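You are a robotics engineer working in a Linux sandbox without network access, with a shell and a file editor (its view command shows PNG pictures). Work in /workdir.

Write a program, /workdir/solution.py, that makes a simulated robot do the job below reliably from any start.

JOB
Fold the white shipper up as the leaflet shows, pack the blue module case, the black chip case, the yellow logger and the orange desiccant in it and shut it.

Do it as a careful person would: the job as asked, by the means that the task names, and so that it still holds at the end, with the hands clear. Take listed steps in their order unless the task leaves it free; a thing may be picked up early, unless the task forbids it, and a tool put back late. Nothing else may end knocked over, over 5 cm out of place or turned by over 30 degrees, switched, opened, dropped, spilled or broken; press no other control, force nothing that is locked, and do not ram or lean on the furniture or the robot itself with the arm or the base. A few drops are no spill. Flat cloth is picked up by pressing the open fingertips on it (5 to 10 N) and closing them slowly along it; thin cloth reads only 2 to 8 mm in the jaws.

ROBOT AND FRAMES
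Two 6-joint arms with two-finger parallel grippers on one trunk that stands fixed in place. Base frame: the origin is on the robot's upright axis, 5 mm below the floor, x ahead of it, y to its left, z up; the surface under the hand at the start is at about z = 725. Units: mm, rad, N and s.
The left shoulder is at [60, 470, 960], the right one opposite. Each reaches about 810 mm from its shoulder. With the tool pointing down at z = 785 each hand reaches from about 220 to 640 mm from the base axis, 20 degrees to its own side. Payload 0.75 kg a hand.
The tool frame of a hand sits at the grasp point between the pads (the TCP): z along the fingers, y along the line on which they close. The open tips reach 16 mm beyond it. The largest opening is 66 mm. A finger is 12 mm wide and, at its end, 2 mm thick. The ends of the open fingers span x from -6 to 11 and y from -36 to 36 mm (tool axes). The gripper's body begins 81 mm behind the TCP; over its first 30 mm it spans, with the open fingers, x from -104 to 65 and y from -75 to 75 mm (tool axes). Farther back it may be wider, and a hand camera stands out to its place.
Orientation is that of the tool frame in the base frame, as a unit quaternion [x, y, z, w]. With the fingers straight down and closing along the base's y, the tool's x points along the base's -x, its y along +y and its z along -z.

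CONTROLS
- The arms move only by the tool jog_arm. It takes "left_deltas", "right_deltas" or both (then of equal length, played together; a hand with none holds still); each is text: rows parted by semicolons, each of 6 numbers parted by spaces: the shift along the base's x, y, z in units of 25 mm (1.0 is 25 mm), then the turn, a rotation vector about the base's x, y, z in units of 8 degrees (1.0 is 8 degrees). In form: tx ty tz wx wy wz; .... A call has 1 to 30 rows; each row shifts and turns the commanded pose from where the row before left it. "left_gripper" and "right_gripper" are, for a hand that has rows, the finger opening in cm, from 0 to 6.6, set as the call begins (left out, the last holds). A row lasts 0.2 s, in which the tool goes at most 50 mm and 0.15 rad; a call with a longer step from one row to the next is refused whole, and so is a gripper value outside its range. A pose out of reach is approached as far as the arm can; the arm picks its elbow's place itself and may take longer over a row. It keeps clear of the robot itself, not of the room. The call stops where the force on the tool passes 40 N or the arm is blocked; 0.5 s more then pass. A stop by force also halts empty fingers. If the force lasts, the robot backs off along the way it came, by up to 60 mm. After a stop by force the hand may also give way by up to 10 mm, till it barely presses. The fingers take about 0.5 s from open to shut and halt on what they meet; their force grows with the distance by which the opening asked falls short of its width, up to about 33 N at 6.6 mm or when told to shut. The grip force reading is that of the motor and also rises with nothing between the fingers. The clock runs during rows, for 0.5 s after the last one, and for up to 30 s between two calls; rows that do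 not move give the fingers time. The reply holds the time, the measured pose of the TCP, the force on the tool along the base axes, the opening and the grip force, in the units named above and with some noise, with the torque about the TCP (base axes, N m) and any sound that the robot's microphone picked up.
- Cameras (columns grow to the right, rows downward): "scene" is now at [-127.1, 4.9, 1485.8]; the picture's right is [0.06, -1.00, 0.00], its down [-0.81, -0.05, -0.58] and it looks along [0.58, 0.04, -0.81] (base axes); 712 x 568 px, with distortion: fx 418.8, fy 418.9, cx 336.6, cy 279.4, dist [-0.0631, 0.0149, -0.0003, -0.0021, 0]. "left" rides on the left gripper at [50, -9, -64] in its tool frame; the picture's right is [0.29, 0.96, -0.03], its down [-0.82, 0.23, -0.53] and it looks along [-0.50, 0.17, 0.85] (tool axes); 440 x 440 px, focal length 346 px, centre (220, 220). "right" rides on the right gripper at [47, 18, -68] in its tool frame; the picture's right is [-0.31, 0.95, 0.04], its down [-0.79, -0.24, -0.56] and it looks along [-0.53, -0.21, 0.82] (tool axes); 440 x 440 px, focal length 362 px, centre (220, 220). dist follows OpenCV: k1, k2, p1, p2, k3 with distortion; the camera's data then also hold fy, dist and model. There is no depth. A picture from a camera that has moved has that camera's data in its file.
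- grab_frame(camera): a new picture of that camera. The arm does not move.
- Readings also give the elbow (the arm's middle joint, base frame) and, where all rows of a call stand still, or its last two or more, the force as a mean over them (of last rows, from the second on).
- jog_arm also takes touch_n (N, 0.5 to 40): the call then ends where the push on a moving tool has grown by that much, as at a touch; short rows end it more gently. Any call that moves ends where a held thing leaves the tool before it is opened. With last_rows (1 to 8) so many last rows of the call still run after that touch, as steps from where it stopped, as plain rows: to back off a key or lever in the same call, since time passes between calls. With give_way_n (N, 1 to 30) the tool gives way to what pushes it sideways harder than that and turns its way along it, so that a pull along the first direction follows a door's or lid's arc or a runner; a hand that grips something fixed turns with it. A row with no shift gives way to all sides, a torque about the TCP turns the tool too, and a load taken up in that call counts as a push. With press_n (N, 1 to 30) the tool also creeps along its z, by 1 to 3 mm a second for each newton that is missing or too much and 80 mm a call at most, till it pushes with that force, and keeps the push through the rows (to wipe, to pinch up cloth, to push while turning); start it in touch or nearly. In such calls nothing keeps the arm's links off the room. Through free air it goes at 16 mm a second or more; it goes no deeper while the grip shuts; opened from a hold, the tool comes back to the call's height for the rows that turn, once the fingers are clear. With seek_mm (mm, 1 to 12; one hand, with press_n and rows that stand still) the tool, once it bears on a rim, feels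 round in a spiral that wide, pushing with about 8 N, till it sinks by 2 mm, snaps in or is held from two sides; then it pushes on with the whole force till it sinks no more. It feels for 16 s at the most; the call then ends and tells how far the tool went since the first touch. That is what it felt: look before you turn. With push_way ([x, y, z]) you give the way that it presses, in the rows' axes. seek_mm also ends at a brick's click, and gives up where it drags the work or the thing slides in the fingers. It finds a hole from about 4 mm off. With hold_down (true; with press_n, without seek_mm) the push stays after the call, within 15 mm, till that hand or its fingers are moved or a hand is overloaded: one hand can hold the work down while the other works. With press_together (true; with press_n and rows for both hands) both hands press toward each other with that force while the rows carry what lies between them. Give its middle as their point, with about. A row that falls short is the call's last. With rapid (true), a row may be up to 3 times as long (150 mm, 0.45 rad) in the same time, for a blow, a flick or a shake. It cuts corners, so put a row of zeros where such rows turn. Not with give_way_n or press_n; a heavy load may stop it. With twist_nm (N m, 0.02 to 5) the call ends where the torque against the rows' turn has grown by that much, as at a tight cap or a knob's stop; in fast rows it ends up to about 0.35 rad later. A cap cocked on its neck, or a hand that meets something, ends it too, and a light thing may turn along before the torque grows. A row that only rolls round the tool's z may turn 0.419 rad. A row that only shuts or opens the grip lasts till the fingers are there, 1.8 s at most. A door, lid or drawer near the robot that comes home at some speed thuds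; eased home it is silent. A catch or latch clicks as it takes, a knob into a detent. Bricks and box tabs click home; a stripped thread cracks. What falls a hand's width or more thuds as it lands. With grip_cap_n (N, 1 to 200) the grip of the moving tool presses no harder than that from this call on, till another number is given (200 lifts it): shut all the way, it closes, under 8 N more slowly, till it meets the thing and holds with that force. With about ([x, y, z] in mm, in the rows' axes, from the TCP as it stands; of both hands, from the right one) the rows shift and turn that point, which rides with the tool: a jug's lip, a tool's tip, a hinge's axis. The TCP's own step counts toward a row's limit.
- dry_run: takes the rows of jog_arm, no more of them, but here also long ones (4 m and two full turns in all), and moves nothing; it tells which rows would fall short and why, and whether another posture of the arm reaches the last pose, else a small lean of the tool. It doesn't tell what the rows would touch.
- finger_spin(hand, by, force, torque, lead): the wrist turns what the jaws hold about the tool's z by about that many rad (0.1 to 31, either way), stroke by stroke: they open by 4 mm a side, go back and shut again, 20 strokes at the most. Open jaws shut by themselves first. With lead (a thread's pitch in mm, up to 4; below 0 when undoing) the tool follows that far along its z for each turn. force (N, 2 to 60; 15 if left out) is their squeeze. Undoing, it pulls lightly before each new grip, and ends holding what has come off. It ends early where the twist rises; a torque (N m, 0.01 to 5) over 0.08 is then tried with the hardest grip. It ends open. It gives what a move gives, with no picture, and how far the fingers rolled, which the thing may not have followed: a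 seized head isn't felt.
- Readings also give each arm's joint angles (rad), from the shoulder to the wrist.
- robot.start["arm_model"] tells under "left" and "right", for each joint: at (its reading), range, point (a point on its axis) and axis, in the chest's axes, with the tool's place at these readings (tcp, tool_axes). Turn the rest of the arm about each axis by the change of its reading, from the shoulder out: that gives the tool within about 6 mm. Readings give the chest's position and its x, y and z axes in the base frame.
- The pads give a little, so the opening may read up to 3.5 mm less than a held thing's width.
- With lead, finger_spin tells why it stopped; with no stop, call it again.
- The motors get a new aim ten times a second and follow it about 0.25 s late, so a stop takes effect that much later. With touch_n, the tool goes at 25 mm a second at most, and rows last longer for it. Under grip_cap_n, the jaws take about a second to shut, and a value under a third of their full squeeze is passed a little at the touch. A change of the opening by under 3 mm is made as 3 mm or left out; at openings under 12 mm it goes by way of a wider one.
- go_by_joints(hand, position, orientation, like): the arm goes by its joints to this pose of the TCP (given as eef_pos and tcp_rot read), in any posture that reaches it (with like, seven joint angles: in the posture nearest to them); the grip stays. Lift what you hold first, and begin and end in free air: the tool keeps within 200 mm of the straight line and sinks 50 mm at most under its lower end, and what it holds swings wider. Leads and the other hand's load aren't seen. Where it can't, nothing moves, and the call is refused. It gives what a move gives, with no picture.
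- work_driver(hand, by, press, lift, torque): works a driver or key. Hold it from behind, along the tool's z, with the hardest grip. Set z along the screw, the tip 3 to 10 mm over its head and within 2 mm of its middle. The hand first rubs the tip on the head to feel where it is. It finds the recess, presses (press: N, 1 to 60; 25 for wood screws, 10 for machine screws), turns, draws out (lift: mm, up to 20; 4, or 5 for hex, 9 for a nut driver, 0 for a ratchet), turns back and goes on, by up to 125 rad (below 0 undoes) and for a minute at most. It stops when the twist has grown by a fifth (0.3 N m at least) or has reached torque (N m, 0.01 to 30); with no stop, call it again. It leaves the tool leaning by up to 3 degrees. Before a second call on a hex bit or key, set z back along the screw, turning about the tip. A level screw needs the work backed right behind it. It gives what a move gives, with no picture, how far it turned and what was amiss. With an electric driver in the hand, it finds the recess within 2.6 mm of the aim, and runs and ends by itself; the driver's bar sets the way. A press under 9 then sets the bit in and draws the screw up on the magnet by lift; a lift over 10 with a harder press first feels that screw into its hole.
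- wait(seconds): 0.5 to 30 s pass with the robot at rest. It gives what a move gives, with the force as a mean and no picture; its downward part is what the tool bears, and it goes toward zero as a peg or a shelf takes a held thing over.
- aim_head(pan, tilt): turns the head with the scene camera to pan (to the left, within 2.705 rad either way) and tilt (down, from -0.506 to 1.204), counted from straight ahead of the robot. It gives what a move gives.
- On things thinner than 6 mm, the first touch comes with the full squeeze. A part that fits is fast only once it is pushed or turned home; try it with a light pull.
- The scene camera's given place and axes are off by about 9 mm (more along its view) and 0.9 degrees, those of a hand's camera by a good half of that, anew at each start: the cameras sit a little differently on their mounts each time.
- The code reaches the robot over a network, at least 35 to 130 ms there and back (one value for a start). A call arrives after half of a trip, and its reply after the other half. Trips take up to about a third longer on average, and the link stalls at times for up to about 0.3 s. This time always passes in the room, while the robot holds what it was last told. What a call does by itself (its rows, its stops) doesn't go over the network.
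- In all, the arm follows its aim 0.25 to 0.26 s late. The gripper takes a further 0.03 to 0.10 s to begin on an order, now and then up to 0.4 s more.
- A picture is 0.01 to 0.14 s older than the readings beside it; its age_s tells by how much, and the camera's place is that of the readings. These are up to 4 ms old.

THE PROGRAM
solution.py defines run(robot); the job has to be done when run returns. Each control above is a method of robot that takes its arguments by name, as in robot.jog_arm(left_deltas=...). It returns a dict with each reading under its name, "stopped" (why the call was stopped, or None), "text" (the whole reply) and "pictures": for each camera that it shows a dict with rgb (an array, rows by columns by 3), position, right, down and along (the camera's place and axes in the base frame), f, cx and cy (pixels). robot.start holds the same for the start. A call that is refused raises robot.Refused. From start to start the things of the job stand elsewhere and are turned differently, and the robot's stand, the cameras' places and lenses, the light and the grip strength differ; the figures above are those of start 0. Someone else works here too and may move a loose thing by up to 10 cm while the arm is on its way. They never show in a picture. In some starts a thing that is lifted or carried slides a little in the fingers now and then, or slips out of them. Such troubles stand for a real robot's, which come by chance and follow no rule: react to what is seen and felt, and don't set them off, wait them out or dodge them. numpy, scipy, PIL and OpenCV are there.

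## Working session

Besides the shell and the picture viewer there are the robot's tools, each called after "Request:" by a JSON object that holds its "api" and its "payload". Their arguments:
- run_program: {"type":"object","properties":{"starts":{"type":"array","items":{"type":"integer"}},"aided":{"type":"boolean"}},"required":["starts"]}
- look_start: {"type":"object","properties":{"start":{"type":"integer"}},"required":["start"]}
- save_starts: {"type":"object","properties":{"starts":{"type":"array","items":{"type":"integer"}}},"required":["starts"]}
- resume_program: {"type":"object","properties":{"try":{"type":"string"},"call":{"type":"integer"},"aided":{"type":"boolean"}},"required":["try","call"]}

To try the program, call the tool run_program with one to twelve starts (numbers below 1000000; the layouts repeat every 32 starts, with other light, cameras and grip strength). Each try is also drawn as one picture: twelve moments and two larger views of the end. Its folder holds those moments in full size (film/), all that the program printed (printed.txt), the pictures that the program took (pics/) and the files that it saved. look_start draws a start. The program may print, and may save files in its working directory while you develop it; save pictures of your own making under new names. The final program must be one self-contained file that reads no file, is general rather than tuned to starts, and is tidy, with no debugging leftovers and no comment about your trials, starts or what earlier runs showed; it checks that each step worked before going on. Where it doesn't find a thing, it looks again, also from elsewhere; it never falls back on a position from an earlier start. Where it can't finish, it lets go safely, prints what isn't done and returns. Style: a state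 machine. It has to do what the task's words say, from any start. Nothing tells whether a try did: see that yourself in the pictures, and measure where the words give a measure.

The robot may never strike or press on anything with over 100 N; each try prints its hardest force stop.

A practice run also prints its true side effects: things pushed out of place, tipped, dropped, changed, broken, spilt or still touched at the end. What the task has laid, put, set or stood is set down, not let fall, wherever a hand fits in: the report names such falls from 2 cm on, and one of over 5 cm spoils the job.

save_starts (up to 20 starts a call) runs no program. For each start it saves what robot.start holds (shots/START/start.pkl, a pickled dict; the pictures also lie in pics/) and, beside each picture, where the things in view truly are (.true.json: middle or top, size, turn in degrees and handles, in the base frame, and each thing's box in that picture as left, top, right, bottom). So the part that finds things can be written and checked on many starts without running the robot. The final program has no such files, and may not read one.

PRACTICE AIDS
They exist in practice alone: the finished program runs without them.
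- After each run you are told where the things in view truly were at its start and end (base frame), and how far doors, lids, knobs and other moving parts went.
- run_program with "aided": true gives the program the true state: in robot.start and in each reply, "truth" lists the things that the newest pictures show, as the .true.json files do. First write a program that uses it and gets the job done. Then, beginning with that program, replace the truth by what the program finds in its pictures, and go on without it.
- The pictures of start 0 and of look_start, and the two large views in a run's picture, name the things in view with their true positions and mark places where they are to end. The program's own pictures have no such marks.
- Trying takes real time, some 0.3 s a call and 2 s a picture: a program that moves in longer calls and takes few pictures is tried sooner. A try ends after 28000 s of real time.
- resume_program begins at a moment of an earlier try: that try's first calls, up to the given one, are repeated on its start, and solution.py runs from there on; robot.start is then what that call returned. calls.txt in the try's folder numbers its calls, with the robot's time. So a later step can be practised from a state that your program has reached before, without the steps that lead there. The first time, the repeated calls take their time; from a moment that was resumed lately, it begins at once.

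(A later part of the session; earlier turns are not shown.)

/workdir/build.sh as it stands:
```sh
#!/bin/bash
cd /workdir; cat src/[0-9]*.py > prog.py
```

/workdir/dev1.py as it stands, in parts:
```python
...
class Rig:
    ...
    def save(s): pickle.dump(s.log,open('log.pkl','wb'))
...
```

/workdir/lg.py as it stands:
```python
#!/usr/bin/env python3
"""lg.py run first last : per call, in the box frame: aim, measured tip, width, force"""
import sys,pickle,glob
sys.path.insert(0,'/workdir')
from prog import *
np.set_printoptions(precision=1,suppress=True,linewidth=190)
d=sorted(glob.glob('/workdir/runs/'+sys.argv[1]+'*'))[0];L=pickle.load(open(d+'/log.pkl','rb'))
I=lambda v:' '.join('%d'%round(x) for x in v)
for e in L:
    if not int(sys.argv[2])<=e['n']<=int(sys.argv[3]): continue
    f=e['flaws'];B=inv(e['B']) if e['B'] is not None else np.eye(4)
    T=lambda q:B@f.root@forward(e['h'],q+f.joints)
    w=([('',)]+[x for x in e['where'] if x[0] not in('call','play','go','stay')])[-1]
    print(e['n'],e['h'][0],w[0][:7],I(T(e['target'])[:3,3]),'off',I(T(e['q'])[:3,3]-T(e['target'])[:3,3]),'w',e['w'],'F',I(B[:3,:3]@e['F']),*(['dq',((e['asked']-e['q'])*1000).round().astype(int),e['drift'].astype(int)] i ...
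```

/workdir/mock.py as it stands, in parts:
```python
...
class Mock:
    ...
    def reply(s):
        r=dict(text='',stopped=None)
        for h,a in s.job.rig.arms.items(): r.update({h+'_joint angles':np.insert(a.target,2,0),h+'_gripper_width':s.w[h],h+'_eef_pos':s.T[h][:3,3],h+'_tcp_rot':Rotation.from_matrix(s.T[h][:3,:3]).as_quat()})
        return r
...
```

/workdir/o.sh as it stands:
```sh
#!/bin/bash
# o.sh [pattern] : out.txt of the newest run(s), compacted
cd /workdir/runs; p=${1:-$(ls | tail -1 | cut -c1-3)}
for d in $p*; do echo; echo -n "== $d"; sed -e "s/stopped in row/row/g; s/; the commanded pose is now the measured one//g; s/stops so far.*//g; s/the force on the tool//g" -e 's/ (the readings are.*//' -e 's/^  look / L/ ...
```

```bash
cd /workdir && cat src/7_job.py
```

```text
# ---------------------------------------------------------------- the job

SIDES = [end + ' side' for end in ENDS]
LOCKED = {'front wall': 90, 'wall top': 90, 'inner wall': 90, 'far front ear': 90, 'near front ear': 90,
          'far side': 90, 'near side': 90}


STEPS = {'sides': 'the sides are not folded up', 'ears': 'the ears are not folded in',
         'front_wall': 'the front wall is not raised', 'lock': 'the front wall is not locked',
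         'wings': 'the wings and the flap are not folded', 'back_wall': 'the back wall is not raised',
         'pack': 'not all four items are packed', 'shut': 'the shipper is not shut'}
MOST_SETBACKS = 5
FOLDING_PLACE, PACKING_PLACE = (419, -57), (392, 0)


class Job(Skills):
    """The state machine. Each state does what is still missing of its step and names the next state."""

    def __init__(self, robot):
        super().__init__(robot)
        self.state, self.undone, self.setbacks = 'survey', list(STEPS), 0
        self.place = self.slots = None

    def advance(self):
        try:
            self.state = getattr(self, self.state)()
        except Setback as setback:
            print(f'{self.state}: {setback}')
            self.setbacks += 1
            self.state = 'recover' if self.setbacks <= MOST_SETBACKS else 'give_up'

    def step_done(self):
        self.undone, self.setbacks = self.undone[1:], 0
        if self.undone:
            return 'clear' if self.misplacement() > 2.2 else self.undone[0]

    def recover(self):
        self.rig.let_go()
        if self.box is None:
            return 'survey'
        self.look()
        return 'clear'

    def give_up(self):
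        with suppress(Setback):
            self.rig.let_go()
        print('Not done: ' + '; '.join(STEPS[step] for step in self.undone) + '.')

    def misplacement(self):
        frame = self.box.frame
        return max(norm((frame - self.place)[:3, 3]) / 7, norm(turn_between(frame, self.place)) / 0.04)

    def survey(self):
        """Finds the blank, and learns from its outline where the hands and the cameras truly are."""
        rig, sights, fingers = self.rig, [], {}
        rig.call('aim_head', pan=0, tilt=0.93)
        for arm in rig.arms.values():
            arm.sync()
        rig.park()
        scene = rig.scene()
        frame = find_blank(scene)
        if frame is None:
            raise Setback('the blank is not in view')
        for name, arm in rig.arms.items():
            for tip in viewpoints(arm, frame, 12):
                arm.travel(tip)
                view = arm.view(slack=5)
                sights.append(Sight(name, arm.q, view, find_camera(view, frame)))
            rig.park(arm)
            fingers[name] = find_fingers([sight.view for sight in sights if sight.name == name], arm.mount)
        mounts = {name: arm.mount for name, arm in rig.arms.items()}
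        sights = [sight for sight in sights if sight.camera is not None]
        flaws, head, frame, agreeing = calibrate(scene, sights, mounts, fingers, frame)
        if agreeing < 17:
            raise Setback('the pictures of the blank do not agree')
        for name, arm in rig.arms.items():
            arm.flaws = flaws[name]
        rig.head, self.box = head, Shipper(frame)
        self.back, self.front = list(rig.arms.values())[::int(self.box.sense)]
        self.place = self.box.square_at(*FOLDING_PLACE)
        return 'clear'

    def clear(self):
        """Moves the items out of the way of the shipper and the hands."""
        frames = [self.box.frame] + line(self.box.frame, self.place, 20, 0.08)
        zones = [(frame, (162, -212, 360)) for frame in frames] + [(self.place, (180, -220, 378))]

        def in_the_way(points):
            places = [(apply(inv(frame), points), limits) for frame, limits in zones]
            return any(np.any((abs(p[:, 0]) < x) & (low < p[:, 1]) & (p[:, 1] < high)) for p, (x, low, high) in places)

        if self.undone[0] in ('pack', 'shut'):
            return 'square'
        for _ in range(8):
            self.find_items()
            name = next((name for name, item in self.items.items() if in_the_way(item_cloud(item))), None)
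            if name is None:
                return 'square'
            side = np.sign(self.items[name].place[1] - self.box.frame[1, 3])
            spots = [spot for spot in corners(range(330, 571, 30), side * np.arange(340, 551, 30), [self.box.floor])
                     if not in_the_way(spot + corners([-70, 70], [-70, 70], [0])) and is_bare(self.scene, spot, 62)]
            if not spots:
                raise Setback(f'there is no room for the {name}')
            spot = min(spots, key=lambda spot: norm(spot[:2] - [420, 420 * side]))
            self.transfer(name, [item_pose(spot, yaw) for yaw in (0, -30, 30)])
        raise Setback('the items keep getting in the way')

    def side_grip(self, sides, goal, least):
        """The hand, and its place on one of the sides, for taking the shipper to a goal."""
        def options():
            for name, along, lean, arm in itertools.product(sides, (55, 30, 0, -30, -55), (10, 0, 20, -10, 30),
                                                            (self.back, self.front)):
                azimuth = self.azimuth(arm)
                crease = Crease(self.box, name, along * np.sign(azimuth), lean, azimuth)
                held = inv(self.box.frame) @ crease.at(8, 32)
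                poses = [between(self.box.frame, goal, t) @ held for t in (0, 0.5, 1)]
                yield arm.ease(*poses, crease.at(20, 80), crease.at(20, 5)), (arm, crease)
        return easiest(options(), least)

    def square(self):
        """Slides the shipper to where both hands reach all of it."""
        for lenience in (1, 1, 1, 1.2, 1.5, 2):
            self.rig.rest()
            self.look()
            if self.misplacement() < lenience:
                return self.undone[0]
            raised = [name for name in sorted(SIDES, key=self.box.folds.get)[::-1] if self.box.folds[name] >= 24]
            for share, least in ((1, 0.2), (0.5, 0.2), (0.25, 0.1), (0.25, -0.3)):
                with suppress(Setback):
                    goal = between(self.box.frame, self.place, share)
                    holds = (self.side_grip(raised, goal, least) if raised else
                             self.opposite_holds(['inner wall', 'flap'], (0, 25, -25, 56, -56), goal, least))
                    break
            else:
                raise Setback('no hand reaches the shipper')
            if raised:
                self.drag(*holds, goal)
            else:
                self.slide(holds, goal)
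        raise Setback('the shipper does not come to lie square')

    def set_folds(self, arm, aims, fold):
        """Folds each crease past its aim, and farther if it springs back by too much."""
        most = {name: aim / 0.6 for name, aim in aims.items()}
        for attempt in range(4):
            short = [name for name, aim in aims.items() if self.box.folds[name] < aim - 4 - attempt]
            if not short:
                return
            for name in short * (attempt < 3):
                most[name] += min(12, (aims[name] - self.box.folds[name]) / 0.6) * (attempt > 0)
                fold(name, most[name])
            self.rig.rest(arm)
            self.look()
        raise Setback(' and '.join(short) + ' will not stay folded')

    def sides(self):
        self.start_folds(SIDES, (20, 0, 45, -25, -50))
        self.hold(self.back, 25)

        def fold(name, most):
            self.bend(self.front, Crease(self.box, name, -20, 37, -90), most)
            self.box.expect(dict.fromkeys(hanging_on([name])[1:], -15), margin=40)
        self.set_folds(self.front, dict.fromkeys(SIDES, 90), fold)
        return self.step_done()

    def ears(self):
        if not self.back.push.any():
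            self.hold(self.back, 25)
        self.set_folds(self.front, {end + ' front ear': 81 for end in ENDS},
                       lambda name, most: self.swing_ear(self.front, name, most, 33))
        self.rig.rest()
        self.hold(self.front, -25, lean=22, force=16)
        self.set_folds(self.back, {end + ' back ear': 91 for end in ENDS},
                       lambda name, most: self.swing_ear(self.back, name, most, 42))
        self.rig.rest()
        return self.step_done()

    def front_wall(self):
        """Raises the front wall against the ears and gives its top a first roll."""
        arm, box = self.front, self.box
        crease = Crease(box, 'front wall', 0, 0, 180)

        def at(u, z):
            return crease.at(u, z, -25, -15)

        if box.folds['front wall'] < 9:
            self.start_folds(['inner wall'], [0], ['flap'], least=9)
        self.hold(self.back, 35)
        u, z = on_inner_wall(box.folds['front wall'], box.folds['wall top'] + box.folds['inner wall'])
        arm.travel(at(max(u + 24, 114 - z), z + 50), grip=30)
        arm.land(at(112, 5))
        box.expect({'front wall': 52, 'wall top': 14, 'inner wall': 38})
        sweep = ramp((0, 0), (0, 25), 12) + ramp((0, 25), (90, 45), 5) + ramp((90, 45), (90, 100), 5)
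        arm.play(line(arm.aim, at(88, 5), 4) + [at(*on_inner_wall(*angles)) for angles in sweep])
        self.rig.wait(8)
        arm.play([at(*on_inner_wall(*angles)) for angles in ramp((90, 100), (45, 50), 7)])
        arm.rise(50)
        self.rig.rest(arm)
        self.look()
        if box.folds['front wall'] < 35:
            raise Setback('the front wall does not come up')
        return self.step_done()

    def astride(self, width, *places):
        """The front hand across the front wall, with its inner fingertip at each of the places (u, z)."""
        return [Crease(self.box, 'front wall', 38, -7, 180).at(u, z, 0, width / 2 + 1) for u, z in places]

    def press_ridge(self, force):
        """Presses the top of the front wall down with the back hand, from inside."""
        def ridge(y, z):
            return self.box.at([-56, y, z], 60, 104, 194)

        if self.back.aim[2, 3] < self.box.floor + 30:
            self.back.rise(80)
            self.back.go(ridge(-10, 110), ridge(-95, 82))
            self.back.land(ridge(-95, 57))
        self.back.press(self.box.way(0, 7, -force))

    def roll_over(self):
        """Stands the front wall up, rolls the inner wall over the ears and squeezes the two together."""
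        box, front = self.box, self.front
        if not self.back.push.any():
            self.hold(self.back, 42)
        rolled = box.folds['wall top'] + box.folds['inner wall'] > 75
        front.travel(*self.astride(OPEN, (-21 if rolled else 45, 125)), grip=OPEN if rolled else 56)
        box.expect(LOCKED)
        if rolled:
            front.go(*self.astride(OPEN, (-21, 41), (-62, 41)), step=7)
            front.go(*self.astride(50, (-46, 31)), step=3, grip=50, push=down(5), cap=14)
        else:
            front.go(*self.astride(56, (50, 72)))
            front.go(*self.astride(56, (30, 72), (10, 80), (-12, 78), (-32, 66), (-37, 56)), step=5)
            self.press_ridge(14)
            front.go(*self.astride(56, (-37, 45), (-33, 36)), step=3, push=down(5))
        for width, u, z in ((38, -28, 28), (26, -20, 22), (16, -13, 19)):
            front.go(*self.astride(width, (u, z)), step=6, grip=width, cap=14)
        self.rig.wait(DWELL)
        self.back.stay(push=down(2))
        for z in (21, 16, 13, 18):
            front.go(*self.astride(10, (-8, z)), grip=0, push=down(0), cap=FULL_GRIP)
            if front.width < 11.5:
                return
            self.rig.wait(DWELL / 2)
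        raise Setback('the inner wall does not go down')

    def rock_home(self):
        """Rocks the jaws on the rolled wall, which works the inner wall down until its tabs click."""
        front, crease = self.front, Crease(self.box, 'front wall', 38, -7, 180)
        self.press_ridge(24)
        depth = 50 - max(crease.place(front.tip)[1], 19)
        for roll in (10, 0, 12) + (0, 14) * 5:
            if self.rig.clicks < 2:
                width = (10 + depth * sin(max(0, roll - 5))) / cos(roll)
                front.go(crease.at(-8.5, 50 - (depth + 10 * sin(roll)) / cos(roll), roll, width / 2),
                         push=down(12), cap=FULL_GRIP if roll else 12)
        front.stay(push=down(0))
        front.stay(grip=24, cap=FULL_GRIP)
        front.go(crease.at(-3.5, 26), grip=40)
        self.rig.wait(DWELL)
        front.rise(60)
        self.rig.rest(front)
        self.rig.rest()

    def lock(self):
        if self.rig.clicks < 2:
            self.roll_over()
            self.rock_home()
        if self.rig.clicks < 2:
            raise Setback('the tabs did not click home')
        self.box.folds.update(LOCKED)
        self.box.loose = {}
        return self.step_done()

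    def wings(self):
        aims = {'far wing': 87, 'near wing': 87, 'flap': 65}
        self.start_folds(['far wing', 'near wing'], (205, 194))
        self.start_folds(['flap'], [0], ['front wall'])
        self.hold(self.front, 170)
        creases = {name: Crease(self.box, name, *((0, 0, 180) if name == 'flap' else (220, 30, 90))) for name in aims}
        self.set_folds(self.back, aims, lambda name, most: self.bend(self.back, creases[name], most))
        self.rig.rest()
        return self.step_done()

    def fork(self, wall, lid, lean, y=278):
        """The open back hand with its lower fingertip on the outside of the lid."""
        return self.box.at(on_lid(y, wall, lid), lean, 90, 180, -OPEN / 2)

    def raise_lid(self):
        """Gets a fingertip under the lid and stands the back wall up. Gives the poses on the way."""
        wall, lid = self.box.folds['back wall'], self.box.folds['lid']
        start = (max(5, wall + 0.77 * lid - 5), 1, np.interp(wall, (5, 30), (55, 60)))
        way = [self.fork(*start, 370), self.fork(*start)]
        self.back.travel(shift(z=70) @ way[0], grip=OPEN)
        self.back.land(way[0])
        middle = (max(40, start[0]), 10, 60)
        way = line(*way, 15) + [self.fork(*a) for a in ramp(start, middle, 3) + ramp(middle, (90, 15, 43), 2.5)]
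        self.box.expect({'back wall': 35, 'lid': 2})
        self.back.play(way)
        return [self.fork(*start, 370)] + way

    def back_wall(self):
        arm, box = self.back, self.box

        def flap(angle, y=328, x=None):
            poses = panel_poses({'back wall': 0.8 * angle, 'lid': 0.2 * angle, 'flap': box.folds['flap']})
            place = [along if x is None else x, y, CARD / 2]
            return box.put(poses['flap'] @ pose([[-1, 0, 0], [0, 0, -1], [0, -1, 0]], place))

        self.hold_ridge()
        self.look()
        if box.folds['back wall'] + box.folds['lid'] < 8:
            along = easiest((arm.ease(flap(0, 390, x), flap(57, x=x), flap(30, 380, x)), x) for x in (0, -25, -50))
            arm.travel(flap(0, 390), grip=30)
            arm.land(flap(0))
            arm.stay(grip=0, cap=12)
            box.expect({'back wall': 6, 'lid': 6})
            arm.play([flap(angle) for angle in range(0, 58, 3)])
            self.rig.wait(4)
            arm.play([flap(angle) for angle in range(55, 29, -5)])
            arm.stay(grip=50)
            arm.go(flap(30, 380), cap=FULL_GRIP)
            self.rig.park(arm)
            self.look()
        self.raise_lid()
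        self.rig.wait(4)
        arm.play([self.fork(*a) for a in ramp((90, 15, 43), (40, 10, 60), 3) + ramp((40, 10, 60), (20, 1, 58), 3)])
        arm.go(self.fork(20, 1, 58, 380))
        self.rig.obstacles = box.cloud()
        self.rig.park()
        self.look()
        if box.folds['back wall'] < 18:
            raise Setback('the back wall does not come up')
        self.place = box.square_at(*PACKING_PLACE)
        return self.step_done()

    def plan_slots(self):
        """Two rows along the shipper, with each far place filled by the hand on its own side."""
        blue, black = (np.sign(self.items[name].place[1]) if name in self.items else 1 for name in (BLUE, BLACK))
        row, far = blue * self.box.sense, -blue * black
        return {BLUE: (30, 33 * row), ORANGE: (-58, 29 * row), BLACK: (46 * far, -29 * row), YELLOW: (-38 * far, -33 * row)}

    def pack(self):
        for _ in range(7):
            self.find_items()
            self.slots = self.slots or self.plan_slots()
            if not self.items:
                return self.step_done()
            name, frame = next(name for name in self.slots if name in self.items), self.box.frame
            yaw = deg(np.arctan2(frame[1, 0], frame[0, 0]))
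            self.transfer(name, [item_pose(apply(frame, [*self.slots[name], CARD]), yaw)])
            self.packed[name] = self.slots[name]
        raise Setback('the items do not stay in the shipper')

    def shut(self):
        """Brings the lid down, tucks the flap in against the other hand and presses the lid home."""
        box, front, back = self.box, self.front, self.back

        def straddle(lid, y=88.5, z=None):
            behind = np.array([0, y, z or 38 - 0.6 * (lid - 64)])
            above = on_lid(brentq(lambda s: norm(on_lid(s, 90, lid) - behind) - OPEN, 140, 230), 90, lid)
            lean = deg(np.arctan2(above[2] - behind[2], behind[1] - above[1]))
            return box.at((above + behind) / 2, lean, 90, 180)

        def tuck(lid, flap):
            return box.at(on_lid(323.5, 90, lid, flap) - [0, 1, 0], 24, -90, 180, -25)

        self.hold_ridge()
        self.look()
        self.raise_lid()
        back.play([self.fork(*a) for a in ramp((90, 15, 43), (90, 50, 35), 3) + ramp((90, 50, 35), (90, 64, 35), 2)])
        back.go(self.fork(90, 64, 35, 200), self.fork(90, 64, 26, 195), straddle(64, 88, 66), straddle(64, 106, 58),
                straddle(64, 106), straddle(64), step=6)
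        front.stay(2, push=down(0))
        front.go(*[box.at([0, y, z], 64, -90, 180) for y, z in ((-74, 59), (-125, 64))])
        front.go(box.at([0, -115, 110], 24, -90, 180, -25), tuck(64, 45), grip=50)
        box.expect({'back wall': 89, 'lid': 92})
        box.folds.update({'flap': 86, 'far wing': 90, 'near wing': 90})
        self.rig.play(Move(front, [tuck(64, flap) for flap in range(50, 116, 5)], push=box.way(0, 7, -2)),
                      Move(back, [back.aim], push=box.way(0, -7, 0)))
        self.rig.play(Move(front, [tuck(lid, 180 - lid) for lid in range(65, 82, 2)]),
                      Move(back, [straddle(lid) for lid in range(65, 82, 2)]))
        self.rig.play(Move(front, [front.aim], push=down(0)),
                      Move(back, [straddle(lid) for lid in range(82, 93, 2)], push=down(8)))
        front.go(*[shift(*box.way(0, y, z)) @ front.aim for y, z in ((-20, 15), (-90, 30))])
        self.rig.wait(15)
        back.stay(4, push=down(0))
        back.go(shift(*box.way(0, 20, 60)) @ back.aim, step=4)
        self.rig.obstacles = box.cloud()
        self.rig.park()
        self.rig.wait(5)
        view = self.rig.scene()
        if not lid_is_down(view, search_shipper(view, box.frame, box.folds)):
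            raise Setback('the lid does not stay down')
        return self.step_done()


def run(robot):
    job = Job(robot)
    while job.state:
        job.advance()
```

```bash
cd /workdir && cat src/4_motion.py
```

```text
# ---------------------------------------------------------------- moving

STIFFNESS = np.array([82, 225, 285, 63, 133, 10.4])
PLAY, PLAY_PER_LOAD = np.array([3, 2.5, 3, 3.3, 3.5, 3.4]) * 1e-3, 1.5e-3
SAG = np.array([0, 2.6, 2.4, 4, 2, 0]) * 1e-3
OPEN, FULL_GRIP, MOST_ROWS, MOST_STRAIN = 66, 200, 30, 0.112
Move = namedtuple('Move', 'arm path grip push', defaults=(None, None))


def camera_pose(picture):
    axes = Rotation.from_matrix(np.c_[picture['right'], picture['down'], picture['along']])
    return pose(axes.as_matrix(), picture['position'])


def lowest(tip):
    return apply(tip, np.vstack([corners([0, 9], [-34, 34], [0])] + HAND_PARTS))[:, 2].min()


def in_short_rows(plans):
    """The arms' plans, with each row that is too long for one of them cut up for both."""
    steps = {arm: list(zip([arm.command] + plan, plan)) for arm, plan in plans.items()}
    counts = np.max([[len(line(a, b, 48, 0.145)) for a, b in pairs] for pairs in steps.values()], 0)
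    return {arm: [between(a, b, (k + 1) / count) for (a, b), count in zip(pairs, counts) for k in range(count)]
            for arm, pairs in steps.items()}


class Arm:
    """An arm that is told true poses of its fingertips, and makes up for offsets, sag and friction."""

    def __init__(self, rig, name, reply):
        self.rig, self.name = rig, name
        self.flaws, self.drift, self.strayed = Flaws(), np.zeros(6), False
        self.read(reply)
        self.command, self.target, self.push = self.reading, self.q, np.zeros(3)
        self.mount = inv(self.reading @ TIP) @ camera_pose(reply['pictures'][name])

    def read(self, reply):
        get = lambda key: reply[f'{self.name}_{key}']
        self.q, self.width = np.delete(get('joint angles'), 2), get('gripper_width')
        self.load = norm(get('ft_force'))
        self.reading = pose(Rotation.from_quat(get('tcp_rot')).as_matrix(), get('eef_pos'))

    def sync(self):
        """Gives the arm an absolute pose, so that the one to which the rows add up is known."""
        self.command, self.strayed = self.reading, False
        self.rig.call('go_by_joints', hand=self.name, position=self.command[:3, 3].tolist(),
                      orientation=Rotation.from_matrix(self.command[:3, :3]).as_quat().tolist(),
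                      like=np.insert(self.q, 2, 0).tolist())

    def slacken(self):
        """Starts afresh from where the arm stands, with no push."""
        self.target, self.push = self.q, np.zeros(3)
        self.sync()

    def tip_at(self, q):
        return self.flaws.root @ forward(self.name, q + self.flaws.joints)

    @property
    def tip(self):
        return self.tip_at(self.q)

    @property
    def aim(self):
        return self.tip_at(self.target)

    def joints(self, tip, beyond=0.02):
        q = backward(self.name, inv(self.flaws.root) @ tip)
        if q is None or np.any(np.abs(q - self.flaws.joints - (LOW + HIGH) / 2) > (HIGH - LOW) / 2 + beyond):
            raise Setback(f'the {self.name} hand does not reach that far')
        return q - self.flaws.joints

    def ease(self, *tips):
        """How well the arm takes these poses: 1 with room to spare, below 0 not at all."""
        margins = [1]
        for tip in tips:
            try:
                q = self.joints(tip, np.inf)
            except Setback:
                return -9
            hand = np.vstack([apply(t, np.vstack(HAND_PARTS)) for t in (tip, forward(self.name, q))])
            margins += [(q[2] - 0.45) / 0.35, (q[4] - 0.18) / 0.25, *(HIGH - q) / 0.12, *(q - LOW) / 0.12,
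                        np.maximum(hand[:, 0] - 197, hand[:, 2] - 870).min() / 10]
        return min(margins)

    def parts(self, slack):
        """The corners of convex pieces that enclose the arm, the fingers first."""
        joints = apply(self.flaws.root, chain(self.name, self.q + self.flaws.joints)[0])
        return ([padded(apply(self.tip, part), slack) for part in hand_parts(self.width)]
                + [padded(joints[k:k + 2], 35 + slack) for k in (1, 2)])

    def commands(self, path, push):
        """The poses to ask for on a path along which the push grows or fades to the one given."""
        joints = np.array([self.target] + [self.joints(tip) for tip in path])
        pushes = np.linspace(self.push, self.push if push is None else push, len(joints))
        commands = []
        for k, (q, force) in enumerate(zip(joints, pushes)):
            before = max(k - 1, 0)
            for change in (joints[before + 1:before + 4] - joints[before])[::-1]:
                self.drift = np.where(np.abs(change) > 0.002, np.sign(change), self.drift)
            points, axes, tip = chain(self.name, q)
            load = weight_torques(points, axes, tip)
            strain = np.cross(axes, tip[:3, 3] - points) @ force / 1000 / STIFFNESS
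            lead = ((PLAY + PLAY_PER_LOAD * np.abs(load)) * self.drift - SAG * load
                    + strain / max(1, np.abs(strain).max() / MOST_STRAIN))
            asked = (q + lead).clip(LOW + 0.004, HIGH - 0.004)
            commands.append(forward(self.name, np.maximum(asked, [-9, -9, 0.35, -9, 0.05, -9])) @ inv(TIP))
        self.target, self.push = joints[-1], pushes[-1]
        return commands

    def rows(self, commands):
        steps = [np.r_[(b - a)[:3, 3] / 25, deg(turn_between(a, b)) / 8]
                 for a, b in zip([self.command] + commands, commands)]
        self.command = commands[-1]
        return '; '.join(' '.join(f'{value:.5f}' for value in step) for step in steps)

    def raised(self, tip, height):
        """A pose higher up, and nearer to the shoulder where the arm would have to stretch for it."""
        wrist = apply(inv(self.flaws.root) @ tip, [0, 0, -HAND]) - shoulder(self.name)
        excess = norm(wrist + [0, 0, max(height, 0)]) - max(norm(wrist), 590)
        return shift(*-1.1 * max(excess, 0) * unit(wrist[:2]), max(height, 0)) @ tip

    def through(self, *tips, step=25):
        return sum((line(a, b, step) for a, b in zip((self.aim,) + tips, tips)), [])

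    def swing(self, origin, goal):
        """A path by the joints, raised where it would sink below the line between its ends."""
        start, end = self.joints(origin), self.joints(goal)
        floors = lowest(origin), lowest(goal)

        def at(t):
            tip = self.tip_at(start + t * (end - start))
            return self.raised(tip, np.interp(t, (0, 1), floors) - lowest(tip))

        times = np.linspace(0, 1, 31)
        tips = [at(t) for t in times]
        rows = np.cumsum([0] + [max(norm(b[:3, 3] - a[:3, 3]) / 36, norm(turn_between(a, b)) / 0.115, 0.01)
                                for a, b in zip(tips, tips[1:])])
        return [at(t) for t in np.interp(ramp(0, max(rows[-1] - 0.4, 0), 1), rows, times)] + [goal]

    def play(self, path, grip=None, push=None, cap=None):
        self.rig.play(Move(self, path, grip, push), cap=cap)

    def go(self, *tips, step=25, **how):
        self.play(self.through(*tips, step=step), **how)

    def route(self, goal):
        """A path that rises, swings over and sinks, high enough to clear what stands on the table."""
        for height in range(0, 260, 20):
            ends = [self.raised(tip, TABLE + height - lowest(tip)) for tip in (self.aim, goal)]
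            path = self.swing(*ends)
            gaps = [hand_gap(tip, self.width, self.rig.obstacles) for tip in [self.aim, goal] + path]
            if min(gaps[2:]) >= min(20, *gaps[:2]) - 1:
                break
        return line(self.aim, ends[0], 25) + path + line(ends[1], goal, 25)

    def travel(self, goal, **how):
        self.play(self.route(goal) + [goal], **how)

    def carry(self, goal, load):
        """Takes a load to above a pose, and no higher than the things in the way call for."""
        path = [self.aim] + self.swing(self.aim, goal)
        needs = [next((z for z in range(12, 260, 5)
                       if hand_gap(self.raised(tip, z), self.width, self.rig.obstacles, load) > 16), 260) for tip in path]
        needs = maximum_filter1d(needs, 3)
        heights = np.minimum(np.maximum.accumulate(needs), np.maximum.accumulate(needs[::-1])[::-1])
        self.go(*map(self.raised, path, heights), step=38)

    def land(self, goal, **how):
        """Goes straight to a pose, and gently over the last centimetre."""
        near = between(goal, self.aim, min(1, 10 / max(norm(goal[:3, 3] - self.aim[:3, 3]), 1)))
        self.play(self.through(near, step=15) + line(near, goal, 3), **how)

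    def stay(self, rows=1, **how):
        self.play([self.aim] * rows, **how)

    def anchor(self):
        """Makes the pose in which the hand was stopped its aim, so that it pushes just as it is told to."""
        self.target, self.drift = self.q, np.zeros(6)

    def press(self, force):
        """Bears on what the hand is about to touch, with a force that counts from where that stops it."""
        self.stay(3, push=0.6 * force)
        stopped = shift(z=(self.tip - self.aim)[2, 3]) @ self.aim
        for share in (0.7, 0.85, 1):
            self.play([stopped] * 2, push=share * force)
            if self.load > 28:
                return

    def rise(self, height, **how):
        if self.push.any():
            self.stay(push=np.zeros(3))
        self.go(self.raised(self.aim, height), **how)

    def view(self, slack=1):
        picture = self.rig.picture(self.name)
        self.q = backward(self.name, camera_pose(picture) @ inv(self.mount))
        return View(picture, self.tip @ self.mount @ self.flaws.seat, self.parts(slack)[:2])


class Rig:
    """Both arms and the scene camera."""

    def __init__(self, robot):
        self.robot, self.head, self.clicks, self.obstacles = robot, np.eye(4), 0, np.zeros((1, 3))
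        self.arms = {name: Arm(self, name, robot.start) for name in SIDE}

    def call(self, control, **arguments):
        """Uses a control. Gives the row in which something slid off the fingers, if that ended the call."""
        try:
            reply = getattr(self.robot, control)(**arguments)
        except self.robot.Refused as refusal:
            raise Setback(str(refusal)) from refusal
        for arm in self.arms.values():
            arm.read(reply)
        lines = reply['text'].splitlines()
        self.clicks += sum(text.count('click') for text in lines if text.startswith('heard'))
        shortfalls = re.findall(r'(\w+) hand out of reach.*short by ([\d.]+) mm and ([\d.]+) rad', reply['text'])
        for name, distance, angle in shortfalls:
            self.arms[name].strayed = True
            if float(distance) > 8 or float(angle) > 0.1:
                raise Setback(f'the {name} hand falls short')
        trouble = reply['stopped'] or ''
        if trouble and 'left the tool' not in trouble:
            raise Setback(trouble)
        return trouble and int([*re.findall(r'row (\d+)', trouble), MOST_ROWS][0])

    def play(self, *moves, cap=None):
        """Plays one move for each hand given, together."""
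        changes = [norm(move.push - move.arm.push) for move in moves if move.push is not None]
        count = max([len(move.path) for move in moves] + [int(change / 6) + 1 for change in changes])
        plans = in_short_rows({arm: arm.commands(path + path[-1:] * (count - len(path)), push)
                               for arm, path, _, push in moves})
        settings = {f'{move.arm.name}_gripper': float(np.clip(move.grip, 0, OPEN)) / 10
                    for move in moves if move.grip is not None}
        if cap:
            settings['grip_cap_n'] = cap
        for _ in range(20):
            row = self.call('jog_arm', **settings,
                            **{f'{arm.name}_deltas': arm.rows(plan[:MOST_ROWS]) for arm, plan in plans.items()})
            plans = self.resumed(plans, row) if row else {arm: plan[MOST_ROWS:] for arm, plan in plans.items()}
            if not any(plans.values()):
                return
        raise Setback('the move keeps being stopped')

    def resumed(self, plans, row):
        """A stop slackens both arms. Gives the plans that take them back and go on from that row."""
        count = max(map(len, plans.values()))
        plans = {arm: plans.get(arm, [arm.command] * count)[min(row, count) - 1:] for arm in self.arms.values()}
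        for arm in plans:
            arm.sync()
        return {arm: [between(arm.command, plan[0], t) for t in (0.2, 0.4, 0.6, 0.8)] + plan
                for arm, plan in plans.items()}

    def wait(self, seconds):
        self.call('wait', seconds=seconds)

    def picture(self, camera):
        return self.robot.grab_frame(camera=camera)['pictures'][camera]

    def scene(self):
        picture = self.picture('scene')
        parts = [part for arm in self.arms.values() for part in arm.parts(5)]
        return View(picture, camera_pose(picture) @ self.head, parts + PLATFORM)

    def rest(self, *arms, place=(350, 340, 900)):
        """Takes hands to their own sides."""
        moves = []
        for arm in arms or self.arms.values():
            goal = tool(np.multiply(place, [1, SIDE[arm.name], 1]), 0, 0, 150 * SIDE[arm.name])
            if arm.push.any():
                arm.rise(80)
            if not np.allclose(arm.aim, goal, atol=0.1):
                moves.append(Move(arm, arm.route(goal), OPEN))
        if moves:
            self.play(*moves, cap=FULL_GRIP)
        for move in moves:
            if move.arm.strayed:
                move.arm.sync()

    def park(self, *arms):
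        self.rest(*arms, place=(330, 520, 990))

    def let_go(self):
        """After a setback: loosens the grips, lifts the hands clear and parks them."""
        for arm in sorted(self.arms.values(), key=lambda arm: -lowest(arm.tip)):
            for step in (lambda: arm.stay(grip=arm.width + 14 * (arm.width > 1)),
                         lambda: arm.rise(TABLE + 130 - lowest(arm.tip), step=12), arm.stay):
                with suppress(Setback):
                    arm.slacken()
                    step()
        self.park()
```

```bash
cd /workdir && cat src/6_skills.py
```

```text
# ---------------------------------------------------------------- skills

ENDS = {'far': 1, 'near': -1}
DWELL = 10


def down(force):
    return np.array([0, 0, -float(force)])


class Skills:
    """What the hands can do with the shipper and the items. `front` and `back` are the hands at its two ends."""

    def __init__(self, robot):
        self.rig = Rig(robot)
        self.box = self.front = self.back = self.scene = None
        self.items, self.packed = {}, {}

    def azimuth(self, arm):
        return 90 if arm is self.back else -90

    def look(self):
        """Measures where the shipper lies and how far the creases that were worked on are folded."""
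        self.scene = self.rig.scene()
        box, view, results = self.box, self.scene, []
        raised = {name: (angle - 14, angle + 15) for name, angle in box.folds.items() if angle} | box.loose
        steady = [name for name in NAMES if name not in hanging_on(box.loose)]
        for span, only, loose in ((None, steady, box.loose), (None, NAMES, box.loose), ((140, 140), NAMES, box.loose),
                                  ((28, 28), steady, raised)):
            frame = search_shipper(view, box.frame, box.folds, span, only=only)
            results.append(measure_shipper(view, frame, box.folds, loose))
            if results[-1][0] > 0.8:
                break
        share, frame, folds = max(results, key=lambda result: result[0])
        if share < 0.6:
            raise Setback('the shipper does not look as it should')
        moved = norm(frame[:3, 3] - box.frame[:3, 3])
        box.frame, box.folds = frame, folds
        box.loose = {name: limits for name, limits in box.loose.items() if view.hides(frame, folds, name)}
        self.rig.obstacles = box.cloud()
        return moved

    def hover(self, *aims):
        """Takes hands to poses over the shipper, and makes sure that this still lies there."""
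        for arm, tip, grip in aims:
            arm.travel(tip, grip=grip, cap=FULL_GRIP)
        if self.look() > 20:
            raise Setback('the shipper has moved')

    def pin_pose(self, arm, y, lean, z=0):
        return self.box.at([0, y, CARD + 9 * sin(lean) + z], lean, self.azimuth(arm), self.azimuth(arm))

    def hold(self, arm, y, lean=40, force=21):
        """Pins the shipper to the table with the shut fingers."""
        self.hover((arm, self.pin_pose(arm, y, lean, 85), 0))
        arm.land(self.pin_pose(arm, y, lean))
        arm.stay(3, push=down(force / 2))
        arm.anchor()
        arm.stay(2, push=down(force))
        self.look()

    def hold_ridge(self):
        """Presses the top of the front wall down from outside, which also pins the shipper."""
        self.hover((self.front, self.box.at([0, -72, 95], 64, -90, 180), 0))
        self.front.land(self.box.at([0, -72, 53], 64, -90, 180))
        self.front.press(down(22))

    def opposite_holds(self, names, alongs, goal=None, least=-0.3):
        """For each hand, its way of taking one of two opposite edges, here and on the way to a goal."""
        box, across = self.box, names[0].split()[0] in ENDS
        carries = [np.eye(4)] if goal is None else [between(box.frame, goal, t) @ inv(box.frame) for t in (0, 0.5, 1)]
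        walls = np.vstack([[0, 0, 0], *(point for point in box.cloud() if point[2] > box.floor + 35 and across)])

        def ways(arm, name, along):
            start = box.folds[name]
            for lean in (45, 48, 38, 30) if across else (0, 12, -12, 24, -24, 36, -36):
                crease = Crease(box, name, along, lean, self.azimuth(arm) if across else 180)
                tips = [shift(z=z) @ crease.at_edge(start, start, 7) for z in (0, 60)]
                tips += [crease.at_edge(start, max(start, angle)) for angle in crease.stages if goal is None]
                ease = min(arm.ease(*[carry @ tip for carry in carries for tip in tips]),
                           hand_gap(tips[0], OPEN, walls) / 15)
                yield ease, (ease, crease)

        def options():
            for along, pair in itertools.product(alongs, (names, names[::-1])[:1 + across]):
                arms = self.front, self.back
                eases, creases = zip(*[easiest(ways(arm, name, along), -np.inf) for arm, name in zip(arms, pair)])
                yield min(eases), dict(zip(arms, creases))
        return easiest(options(), least)

    @contextmanager
    def squeezing(self, holds, force):
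        """Sets a fingertip of each hand on the table beside opposite edges, and pushes them together for a while."""
        def beside(crease, gap, z=0):
            return shift(z=z) @ crease.at_edge(*[self.box.folds[crease.name]] * 2, gap)

        self.hover(*[(arm, beside(crease, 7, 60), crease.jaws) for arm, crease in holds.items()])
        for arm, crease in holds.items():
            arm.land(beside(crease, 7))
            arm.stay(3, push=down(6))
        try:
            self.rig.play(*[Move(arm, line(arm.aim, beside(crease, 0, (arm.tip - arm.aim)[2, 3]), 0.8),
                                 push=crease.push(force) + down(4)) for arm, crease in holds.items()])
            yield
        except Setback:
            for arm in holds:
                arm.slacken()
            raise
        finally:
            self.release(holds)

    def release(self, holds):
        """Takes the fingertips out beyond where the edges can spring back to, and then away."""
        self.rig.play(*[Move(arm, [arm.aim] * 5, push=down(0)) for arm in holds])
        moves = []
        for arm, crease in holds.items():
            outward = max(8, crease.length - OPEN / 2 + 6 - crease.place(arm.aim)[0])
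            free = shift(*self.box.way(*outward * crease.out[:2], 6)) @ arm.aim
            moves.append(Move(arm, arm.through(free, step=5) + [free] * 2 + line(free, arm.raised(free, 50), 12)))
        self.rig.play(*moves)
        self.rig.obstacles = self.box.cloud()
        self.rig.rest()

    def slide(self, holds, goal):
        """Takes the flat blank between the hands by its ends and slides it to a place."""
        with self.squeezing(holds, 6):
            frame, self.box.frame = self.box.frame, goal
            carries = [shift(z=4) @ step @ inv(frame) for step in [frame] * 3 + line(frame, goal, 8, 0.025)]
            self.rig.play(*[Move(arm, [arm.aim], push=arm.push - down(4)) for arm in holds])
            self.rig.play(*[Move(arm, [carry @ arm.aim for carry in carries], push=crease.push(6))
                            for arm, crease in holds.items()])

    def lift(self, holds, names, force):
        """Raises the panels named by their edges, which the fingertips take along by friction."""
        with self.squeezing(holds, force):
            starts = {arm: self.box.folds[crease.name] for arm, crease in holds.items() if crease.name in names}
            felt = {arm: arm.aim @ inv(holds[arm].at_edge(start, start)) for arm, start in starts.items()}
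            self.box.expect({name: max(self.box.folds[name], 22) for name in names}, margin=38)
            for shares in np.split(np.linspace(0, 1, 29)[1:], [4, 16]):
                moves = []
                for arm, start in starts.items():
                    crease = holds[arm]
                    angles = start + shares * max(crease.stages[1] - start, 0)
                    push = crease.push(np.interp(angles[-1], crease.stages, (force, 9)), angles[-1])
                    moves.append(Move(arm, [felt[arm] @ crease.at_edge(start, a) for a in angles], push=push))
                self.rig.play(*moves, *[Move(arm, [arm.aim], push=moves[0].push * [-1, -1, 0] + down(4))
                                        for arm in holds if arm not in starts])
            self.rig.wait(DWELL)

    def start_folds(self, names, alongs, backing=(), least=14):
        """Lifts two opposite panels, or one against a backing, until they stay up at an angle."""
        forces = [14, 13, 15, 12, 16]
        while min(self.box.folds[name] for name in names) < least:
            if not forces:
                raise Setback(' and '.join(names) + ' will not come up')
            self.lift(self.opposite_holds(sorted([*names, *backing], key=NAMES.index), alongs), names, forces.pop(0))
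            self.look()

    def bend(self, arm, crease, most, dwell=DWELL):
        """Pushes a panel over to an angle with the outer fingertip, and lets the crease take a set."""
        radius, start = 0.78 * crease.length, crease.slope()

        def at(u, z):
            return crease.at(u, z + 4, 0, -OPEN / 2)

        def arc(angle):
            return at(radius * cos(angle) + 1.5 * sin(angle), 1.5 + radius * sin(angle) - 1.5 * cos(angle))

        u, z = crease.length * cos(start), max(7, radius * sin(start) - 6)
        arm.travel(at(u + 11, 76), grip=OPEN)
        arm.land(at(u + 11, z))
        self.box.expect({crease.name: max(start, 0.6 * most)})
        arm.play(line(arm.aim, at(u + 3 - 6 * cos(start), z), 4) + [arc(angle) for angle in ramp(start, most, 5)])
        beyond = np.zeros(3)
        for _ in range(7):
            u, z = crease.place(arm.tip)
            if deg(np.arctan2(z - 5.5, u + OPEN / 2)) > most - 4.4 or norm(beyond) > 40:
                break
            beyond += 0.9 * (arc(most) - arm.tip)[:3, 3]
            arm.go(shift(*beyond) @ arc(most), step=4)
        self.rig.wait(dwell)
        arm.play(arm.through(arc(most), step=8) + [arc(a) for a in ramp(most, self.box.folds[crease.name] - 16, 7)])
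        arm.rise(45)

    def swing_ear(self, arm, name, most, lean):
        """Pushes an ear round its upright crease, low down, with the outer fingertip."""
        signs, azimuth = [ENDS[name.split()[0]], np.sign(self.azimuth(arm)), 1], self.azimuth(arm)

        def arc(angle, gap=3):
            place = [74.5 - 42 * sin(angle) + gap * cos(angle), 83.2 + 42 * cos(angle) + (gap + 3) * sin(angle), 17]
            return self.box.at(np.multiply(place, signs), lean, azimuth, azimuth)

        side = PANELS[name].parent
        start = min(self.box.folds[name], 60) if self.box.folds[name] > 30 else -45
        before = arc(start, 17 + 49 * max(0, cos(self.box.folds[side])))
        arm.travel(shift(z=62) @ before, grip=54)
        arm.land(before)
        self.box.expect({side: self.box.folds[side], name: 0.59 * most})
        arm.play(line(arm.aim, arc(start), 6) + [arc(angle) for angle in ramp(start, most, 7.5)])
        self.rig.wait(DWELL)
        arm.play([arc(angle, 6) for angle in ramp(most, 68, 12)])
        arm.rise(62)

    def drag(self, arm, crease, goal):
        """Takes a raised side by its faces and slides the shipper to a place."""
        box, length = self.box, crease.length
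        start = min(crease.slope(), 80)
        reach, depth = length * cos(start), min(length * sin(start) - 3, 20)
        path = [(length * cos(a) - depth / np.tan(rad(a)) / 2, 1 + length * sin(a) - depth)
                for a in [start] + ramp(start, max(78, box.folds[crease.name]), 6)]
        first = (reach / 2, path[0][1])
        self.hover((arm, crease.at(reach / 2, 80), max(reach + 16, 34)))
        arm.land(crease.at(*first))
        box.expect({crease.name: max(42, box.folds[crease.name])})
        arm.play([crease.at(*place) for place in [first] * 2 + path], grip=0, cap=25)
        held = inv(box.frame) @ arm.aim
        frames, box.frame = [box.frame] + line(box.frame, goal, 8, 0.03), goal
        slack = np.clip(turn_between(frames[0], goal)[2] * 2, -0.04, 0.04)
        path = [frame @ held for frame in frames]
        arm.play(path + [pose(rz(slack) @ path[-1][:3, :3], path[-1][:3, 3])])
        arm.stay(2, grip=OPEN)
        arm.rise(55, cap=FULL_GRIP)
        self.rig.obstacles = box.cloud()

    def find_items(self):
        """Checks on the packed items, and finds the others from the head or, failing that, from the hands."""
        def search(view):
            for name in self.items:
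                self.items[name] = self.items[name] or find_item(view, name, self.box.floor, (480, 0), (290, 700), 2)
            return all(self.items.values())

        self.rig.park()
        self.look()
        view = self.scene
        self.packed = {name: slot for name, slot in self.packed.items() if shows_at(view, name, self.box.frame, slot)}
        self.items = {name: None for name in ITEMS if name not in self.packed}
        lookouts = itertools.product(self.rig.arms.values(), [(360, 170), (300, 330), (470, 330), (470, 520), None])
        while not search(view):
            arm, place = next(lookouts, (None, None))
            if arm is None:
                raise Setback('not found: ' + ', '.join(name for name, item in self.items.items() if not item))
            if place:
                self.rig.rest(arm, place=(*place, 1000))
            else:
                self.rig.park(arm)
            view = arm.view()
        for name, item in list(self.items.items()):
            slot = apply(inv(self.box.frame), item.place)[:2]
            if np.all(np.abs(slot) < (82, 64)):
                self.packed[self.items.pop(name).name] = slot

    def transfer(self, name, goals):
        """Looks at an item closely, takes it and sets it down at one of the goals."""
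        item, arms = self.items[name], list(self.rig.arms.values())
        obstacles = np.vstack([self.box.cloud()] + [item_cloud(other) for other in self.items.values()
                                                    if other.name != name])
        self.rig.obstacles = obstacles
        arm, pick, drop = plan_transfer(arms, item, goals, obstacles)
        for _ in range(3):
            arm.travel(over(pick), grip=OPEN)
            item = find_item(arm.view(), name, item.place[2], item.place[:2], (140, 140), 0.6)
            if item is None:
                raise Setback(f'the {name} is no longer there')
            before, (_, pick, drop) = pick, plan_transfer([arm], item, goals, obstacles)
            if norm(pick[:3, 3] - before[:3, 3]) < 14 and norm(turn_between(before, pick)) < 0.4:
                break
        length, width = item.size
        load = [corners([-length / 2, length / 2 + 7], [-width / 2, width / 2], [-14, 8])]
        arm.go(pick @ shift(z=-45), grip=width + 16)
        arm.land(pick)
        for step in (lambda: arm.stay(3, grip=0, cap=20), lambda: arm.rise(8, step=4),
                     lambda: arm.carry(shift(z=8) @ drop, load)):
            step()
            if abs(arm.width + 1.5 - width) > 10:
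                raise Setback(f'the {name} is not in the jaws')
        arm.land(shift(z=-1) @ drop)
        arm.stay(2, grip=arm.width + 9)
        arm.go(arm.aim @ shift(z=-25), step=6)
        arm.rise(50, cap=FULL_GRIP)
```

```bash
cd /workdir && export OMP_NUM_THREADS=1 OPENBLAS_NUM_THREADS=1 && sed -i "s/h+'_gripper_width':s.w\[h\],/h+'_gripper_width':s.w[h],h+'_ft_force':[0,0,0],/" mock.py && ./build.sh && (python3 mock.py | cut -c1-150 | grep -v "^[0-9]* 419,-*57\( [a-z]*\)*$" | head -20); ./o.sh 113 | cut -c1-900 | head -20; ls runs/113*/ | head -30; grep -n "class Crease" -A62 src/2_model.py
```

```text
== 113_start17
293 lock: |  pk 301 52 - 45 |  pk 303 81 55 45 |  pk 305 84 47 64 |  pk 307 84 47 65 |  pk 309 84 44 73 |  pk 311 84 44 76 |  pk 314 83 52 78 |  pk 316 83 32 99 |  pk 319 83 25 108 |  pk 322 84 21 112 |  pk 325 84 20 113 |  SETBACK 326 the inner wall does not go down [lock, 1654, roll_over, 1632]
293.pkl
calls.txt
film
film.png
log.pkl
look295.pkl
look299.pkl
out.txt
p295.png
p299.png
p301k.png
p303k.png
p305k.png
p307k.png
p309k.png
p311k.png
p314k.png
p316k.png
p319k.png
p322k.png
p325k.png
p326xs.png
p327xl.png
p328xr.png
pics
printed.txt
solution.py
174:class Crease:
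175-    """Poses of a hand whose jaws lie across a crease on the table; u runs outward from the crease."""
176-
177-    def __init__(self, box, name, along, lean, heading):
178-        panel = PANELS[name]
179-        self.box, self.name, self.lean, self.out = box, name, lean, rz(rad(panel.out))[:, 0]
180-        self.axis = np.cross(self.out, [0, 0, 1])
181-        self.point = np.r_[panel.hinge, 0] + along * np.abs(self.axis)
182-        self.axes = tool(0, lean, heading, heading)[:3, :3]
183-        self.length = ((panel.outline - panel.hinge) @ self.out[:2]).max()
184-        self.stages = (37 if panel.out % 180 else 25, 50)
185-        self.jaws = 43 if name == 'inner wall' else OPEN
186-
187-    def at(self, u, z, roll=0, outward=0):
188-        rolled = turn(rad(roll) * self.axis)
189-        place = self.point + u * self.out + [0, 0, z] + outward * rolled @ self.out
190-        return self.box.put(pose(rolled @ self.axes, place))
191-
192-    def slope(self):
193-        """How steeply the edge stands at least. From the head, 30 degrees can look like 55."""
194-        angle = self.box.folds[self.name]
195-        return angle if angle > 70 else min(angle, 30)
196-
197-    def at_edge(self, start, angle, gap=0):
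198-        """The open hand with the lowest corner of its outer fingertip leading, at the edge of a panel.
199-
200-        The fingertip stands on the table while the panel is at `start`, and rises with it to `angle`.
201-        In the first stage the hand rolls with it, so that the inner fingertip keeps the card behind the crease down."""
202-        height = self.length * (sin(angle) - sin(start))
203-        slew = -np.clip(self.lean, -11, 11) * np.sign(self.axes[:, 0] @ self.axis)
204-        roll = (min(height, self.length * sin(self.stages[0])) - 6) / self.jaws
205-        axes = turn(roll * self.axis) @ rz(rad(slew)) @ self.axes
206-        corner = [4 + 5 * np.sign(self.lean), self.jaws / 2 * np.sign(axes[:, 1] @ self.out), 0]
207-        place = self.point + (self.length * cos(angle) + CARD / 2 * sin(angle) + gap) * self.out + [0, 0, height]
208-        return self.box.put(pose(axes, place - axes @ corner))
209-
210-    def push(self, force, angle=0):
211-        """A push on the edge, along the panel but for what it takes to bend the crease.
212-
213-        Where the inner fingertip stands on the crease it also bears down, so that the next crease stays flat."""
214-        across = min(9 * angle, 80 + 3 * angle) / self.length
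215-        inward, upward = force * cos(angle) + across * sin(angle), across * cos(angle) - force * sin(angle)
216-        bearing = angle and self.jaws < self.length
217-        return self.box.way(*-inward * self.out[:2], np.interp(angle, self.stages, (-9, -5)) if bearing else upward)
218-
219-    def place(self, tip):
220-        local = apply(inv(self.box.frame), tip[:3, 3]) - self.point
221-        return local @ self.out, local[2]
222-
223-
224-def on_lid(y, wall, lid, flap=None):
225-    """A point on the middle line of the outer face of the lid or, with a third angle, of its flap."""
226-    poses = panel_poses({'back wall': wall, 'lid': lid, 'flap': flap})
227-    return apply(poses['lid' if flap is None else 'flap'], [0, y, 0])
228-
229-
230-def on_inner_wall(wall, roll):
231-    """The place (u, z) from the front crease of a point on the outer face of the inner wall."""
232-    poses = panel_poses({'front wall': wall, 'wall top': 0.3 * roll, 'inner wall': 0.7 * roll})
233-    _, y, z = apply(poses['inner wall'], [0, -171, 0])
234-    return -86.6 - y, z
235-
```

```bash
cd /workdir && cat mont.py | head -20; R=runs/113_start17; python3 - <<'E'
from PIL import Image
R='/workdir/runs/113_start17/'
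fs=['p301k','p303k','p305k','p311k','p316k','p325k']
im=[Image.open(R+f+'.png') for f in fs]
print(im[0].size)
W=Image.new('RGB',(3*440,2*380))
for i,m in enumerate(im):
    W.paste(m.crop((330,180,550,370)).resize((440,380),Image.LANCZOS),((i%3)*440,(i//3)*380))
W.save('/workdir/v/a.png')
E
./lg.py 113_start17 300 326 | cut -c1-170
```

```text
#!/usr/bin/env python3
"""mont.py out cols size files... : montage (file may be name:x0,y0,x1,y1)"""
import sys,cv2,numpy as np,os
out,cols,size=sys.argv[1],int(sys.argv[2]),int(sys.argv[3])
ims=[]
for f in sys.argv[4:]:
    crop=None
    if ':' in f: f,c=f.split(':'); crop=list(map(int,c.split(',')))
    a=cv2.imread(f)
    if crop: a=a[crop[1]:crop[3],crop[0]:crop[2]]
    s=size/a.shape[1]; a=cv2.resize(a,None,fx=s,fy=s,interpolation=cv2.INTER_CUBIC if s>1 else cv2.INTER_AREA)
    cv2.putText(a,os.path.basename(f)[:-4],(3,14),0,.5,(0,0,255),1,cv2.LINE_AA); ims.append(a)
rows=[]
for i in range(0,len(ims),cols):
    r=ims[i:i+cols]; H=max(a.shape[0] for a in r); R=np.zeros((H,cols*size,3),np.uint8)
    for j,a in enumerate(r): R[:a.shape[0],j*size:j*size+a.shape[1]]=a[:,:size]
    rows.append(R)
cv2.imwrite('/workdir/v/'+out+'.png',np.vstack(rows))
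(300, 300)
300 r travel 38 -100 125 off 0 0 1 w 66.0 F -8 -7 0
302 r roll_ov 38 -59 41 off 4 -6 -1 w 66.0 F -10 -10 4
304 r roll_ov 38 -67 31 off 3 -1 -4 w 51.3 F 11 8 4
306 r roll_ov 38 -79 28 off -2 8 -2 w 50.7 F 12 13 -4
308 r roll_ov 38 -81 22 off -2 10 0 w 48.6 F 6 8 5
310 r roll_ov 38 -83 19 off -3 11 0 w 47.9 F 6 9 5
313 l roll_ov 0 41 8 off 0 -1 1 w 0.0 F 1 -2 -1
315 r roll_ov 38 -85 21 off -2 2 -7 w 40.1 F 11 10 -11
318 r roll_ov 38 -85 16 off -2 0 -4 w 39.1 F -5 -4 1
321 r roll_ov 38 -85 13 off -1 0 -1 w 37.7 F 0 1 2
324 r roll_ov 38 -85 18 off -2 0 -6 w 37.7 F 9 8 -9
```

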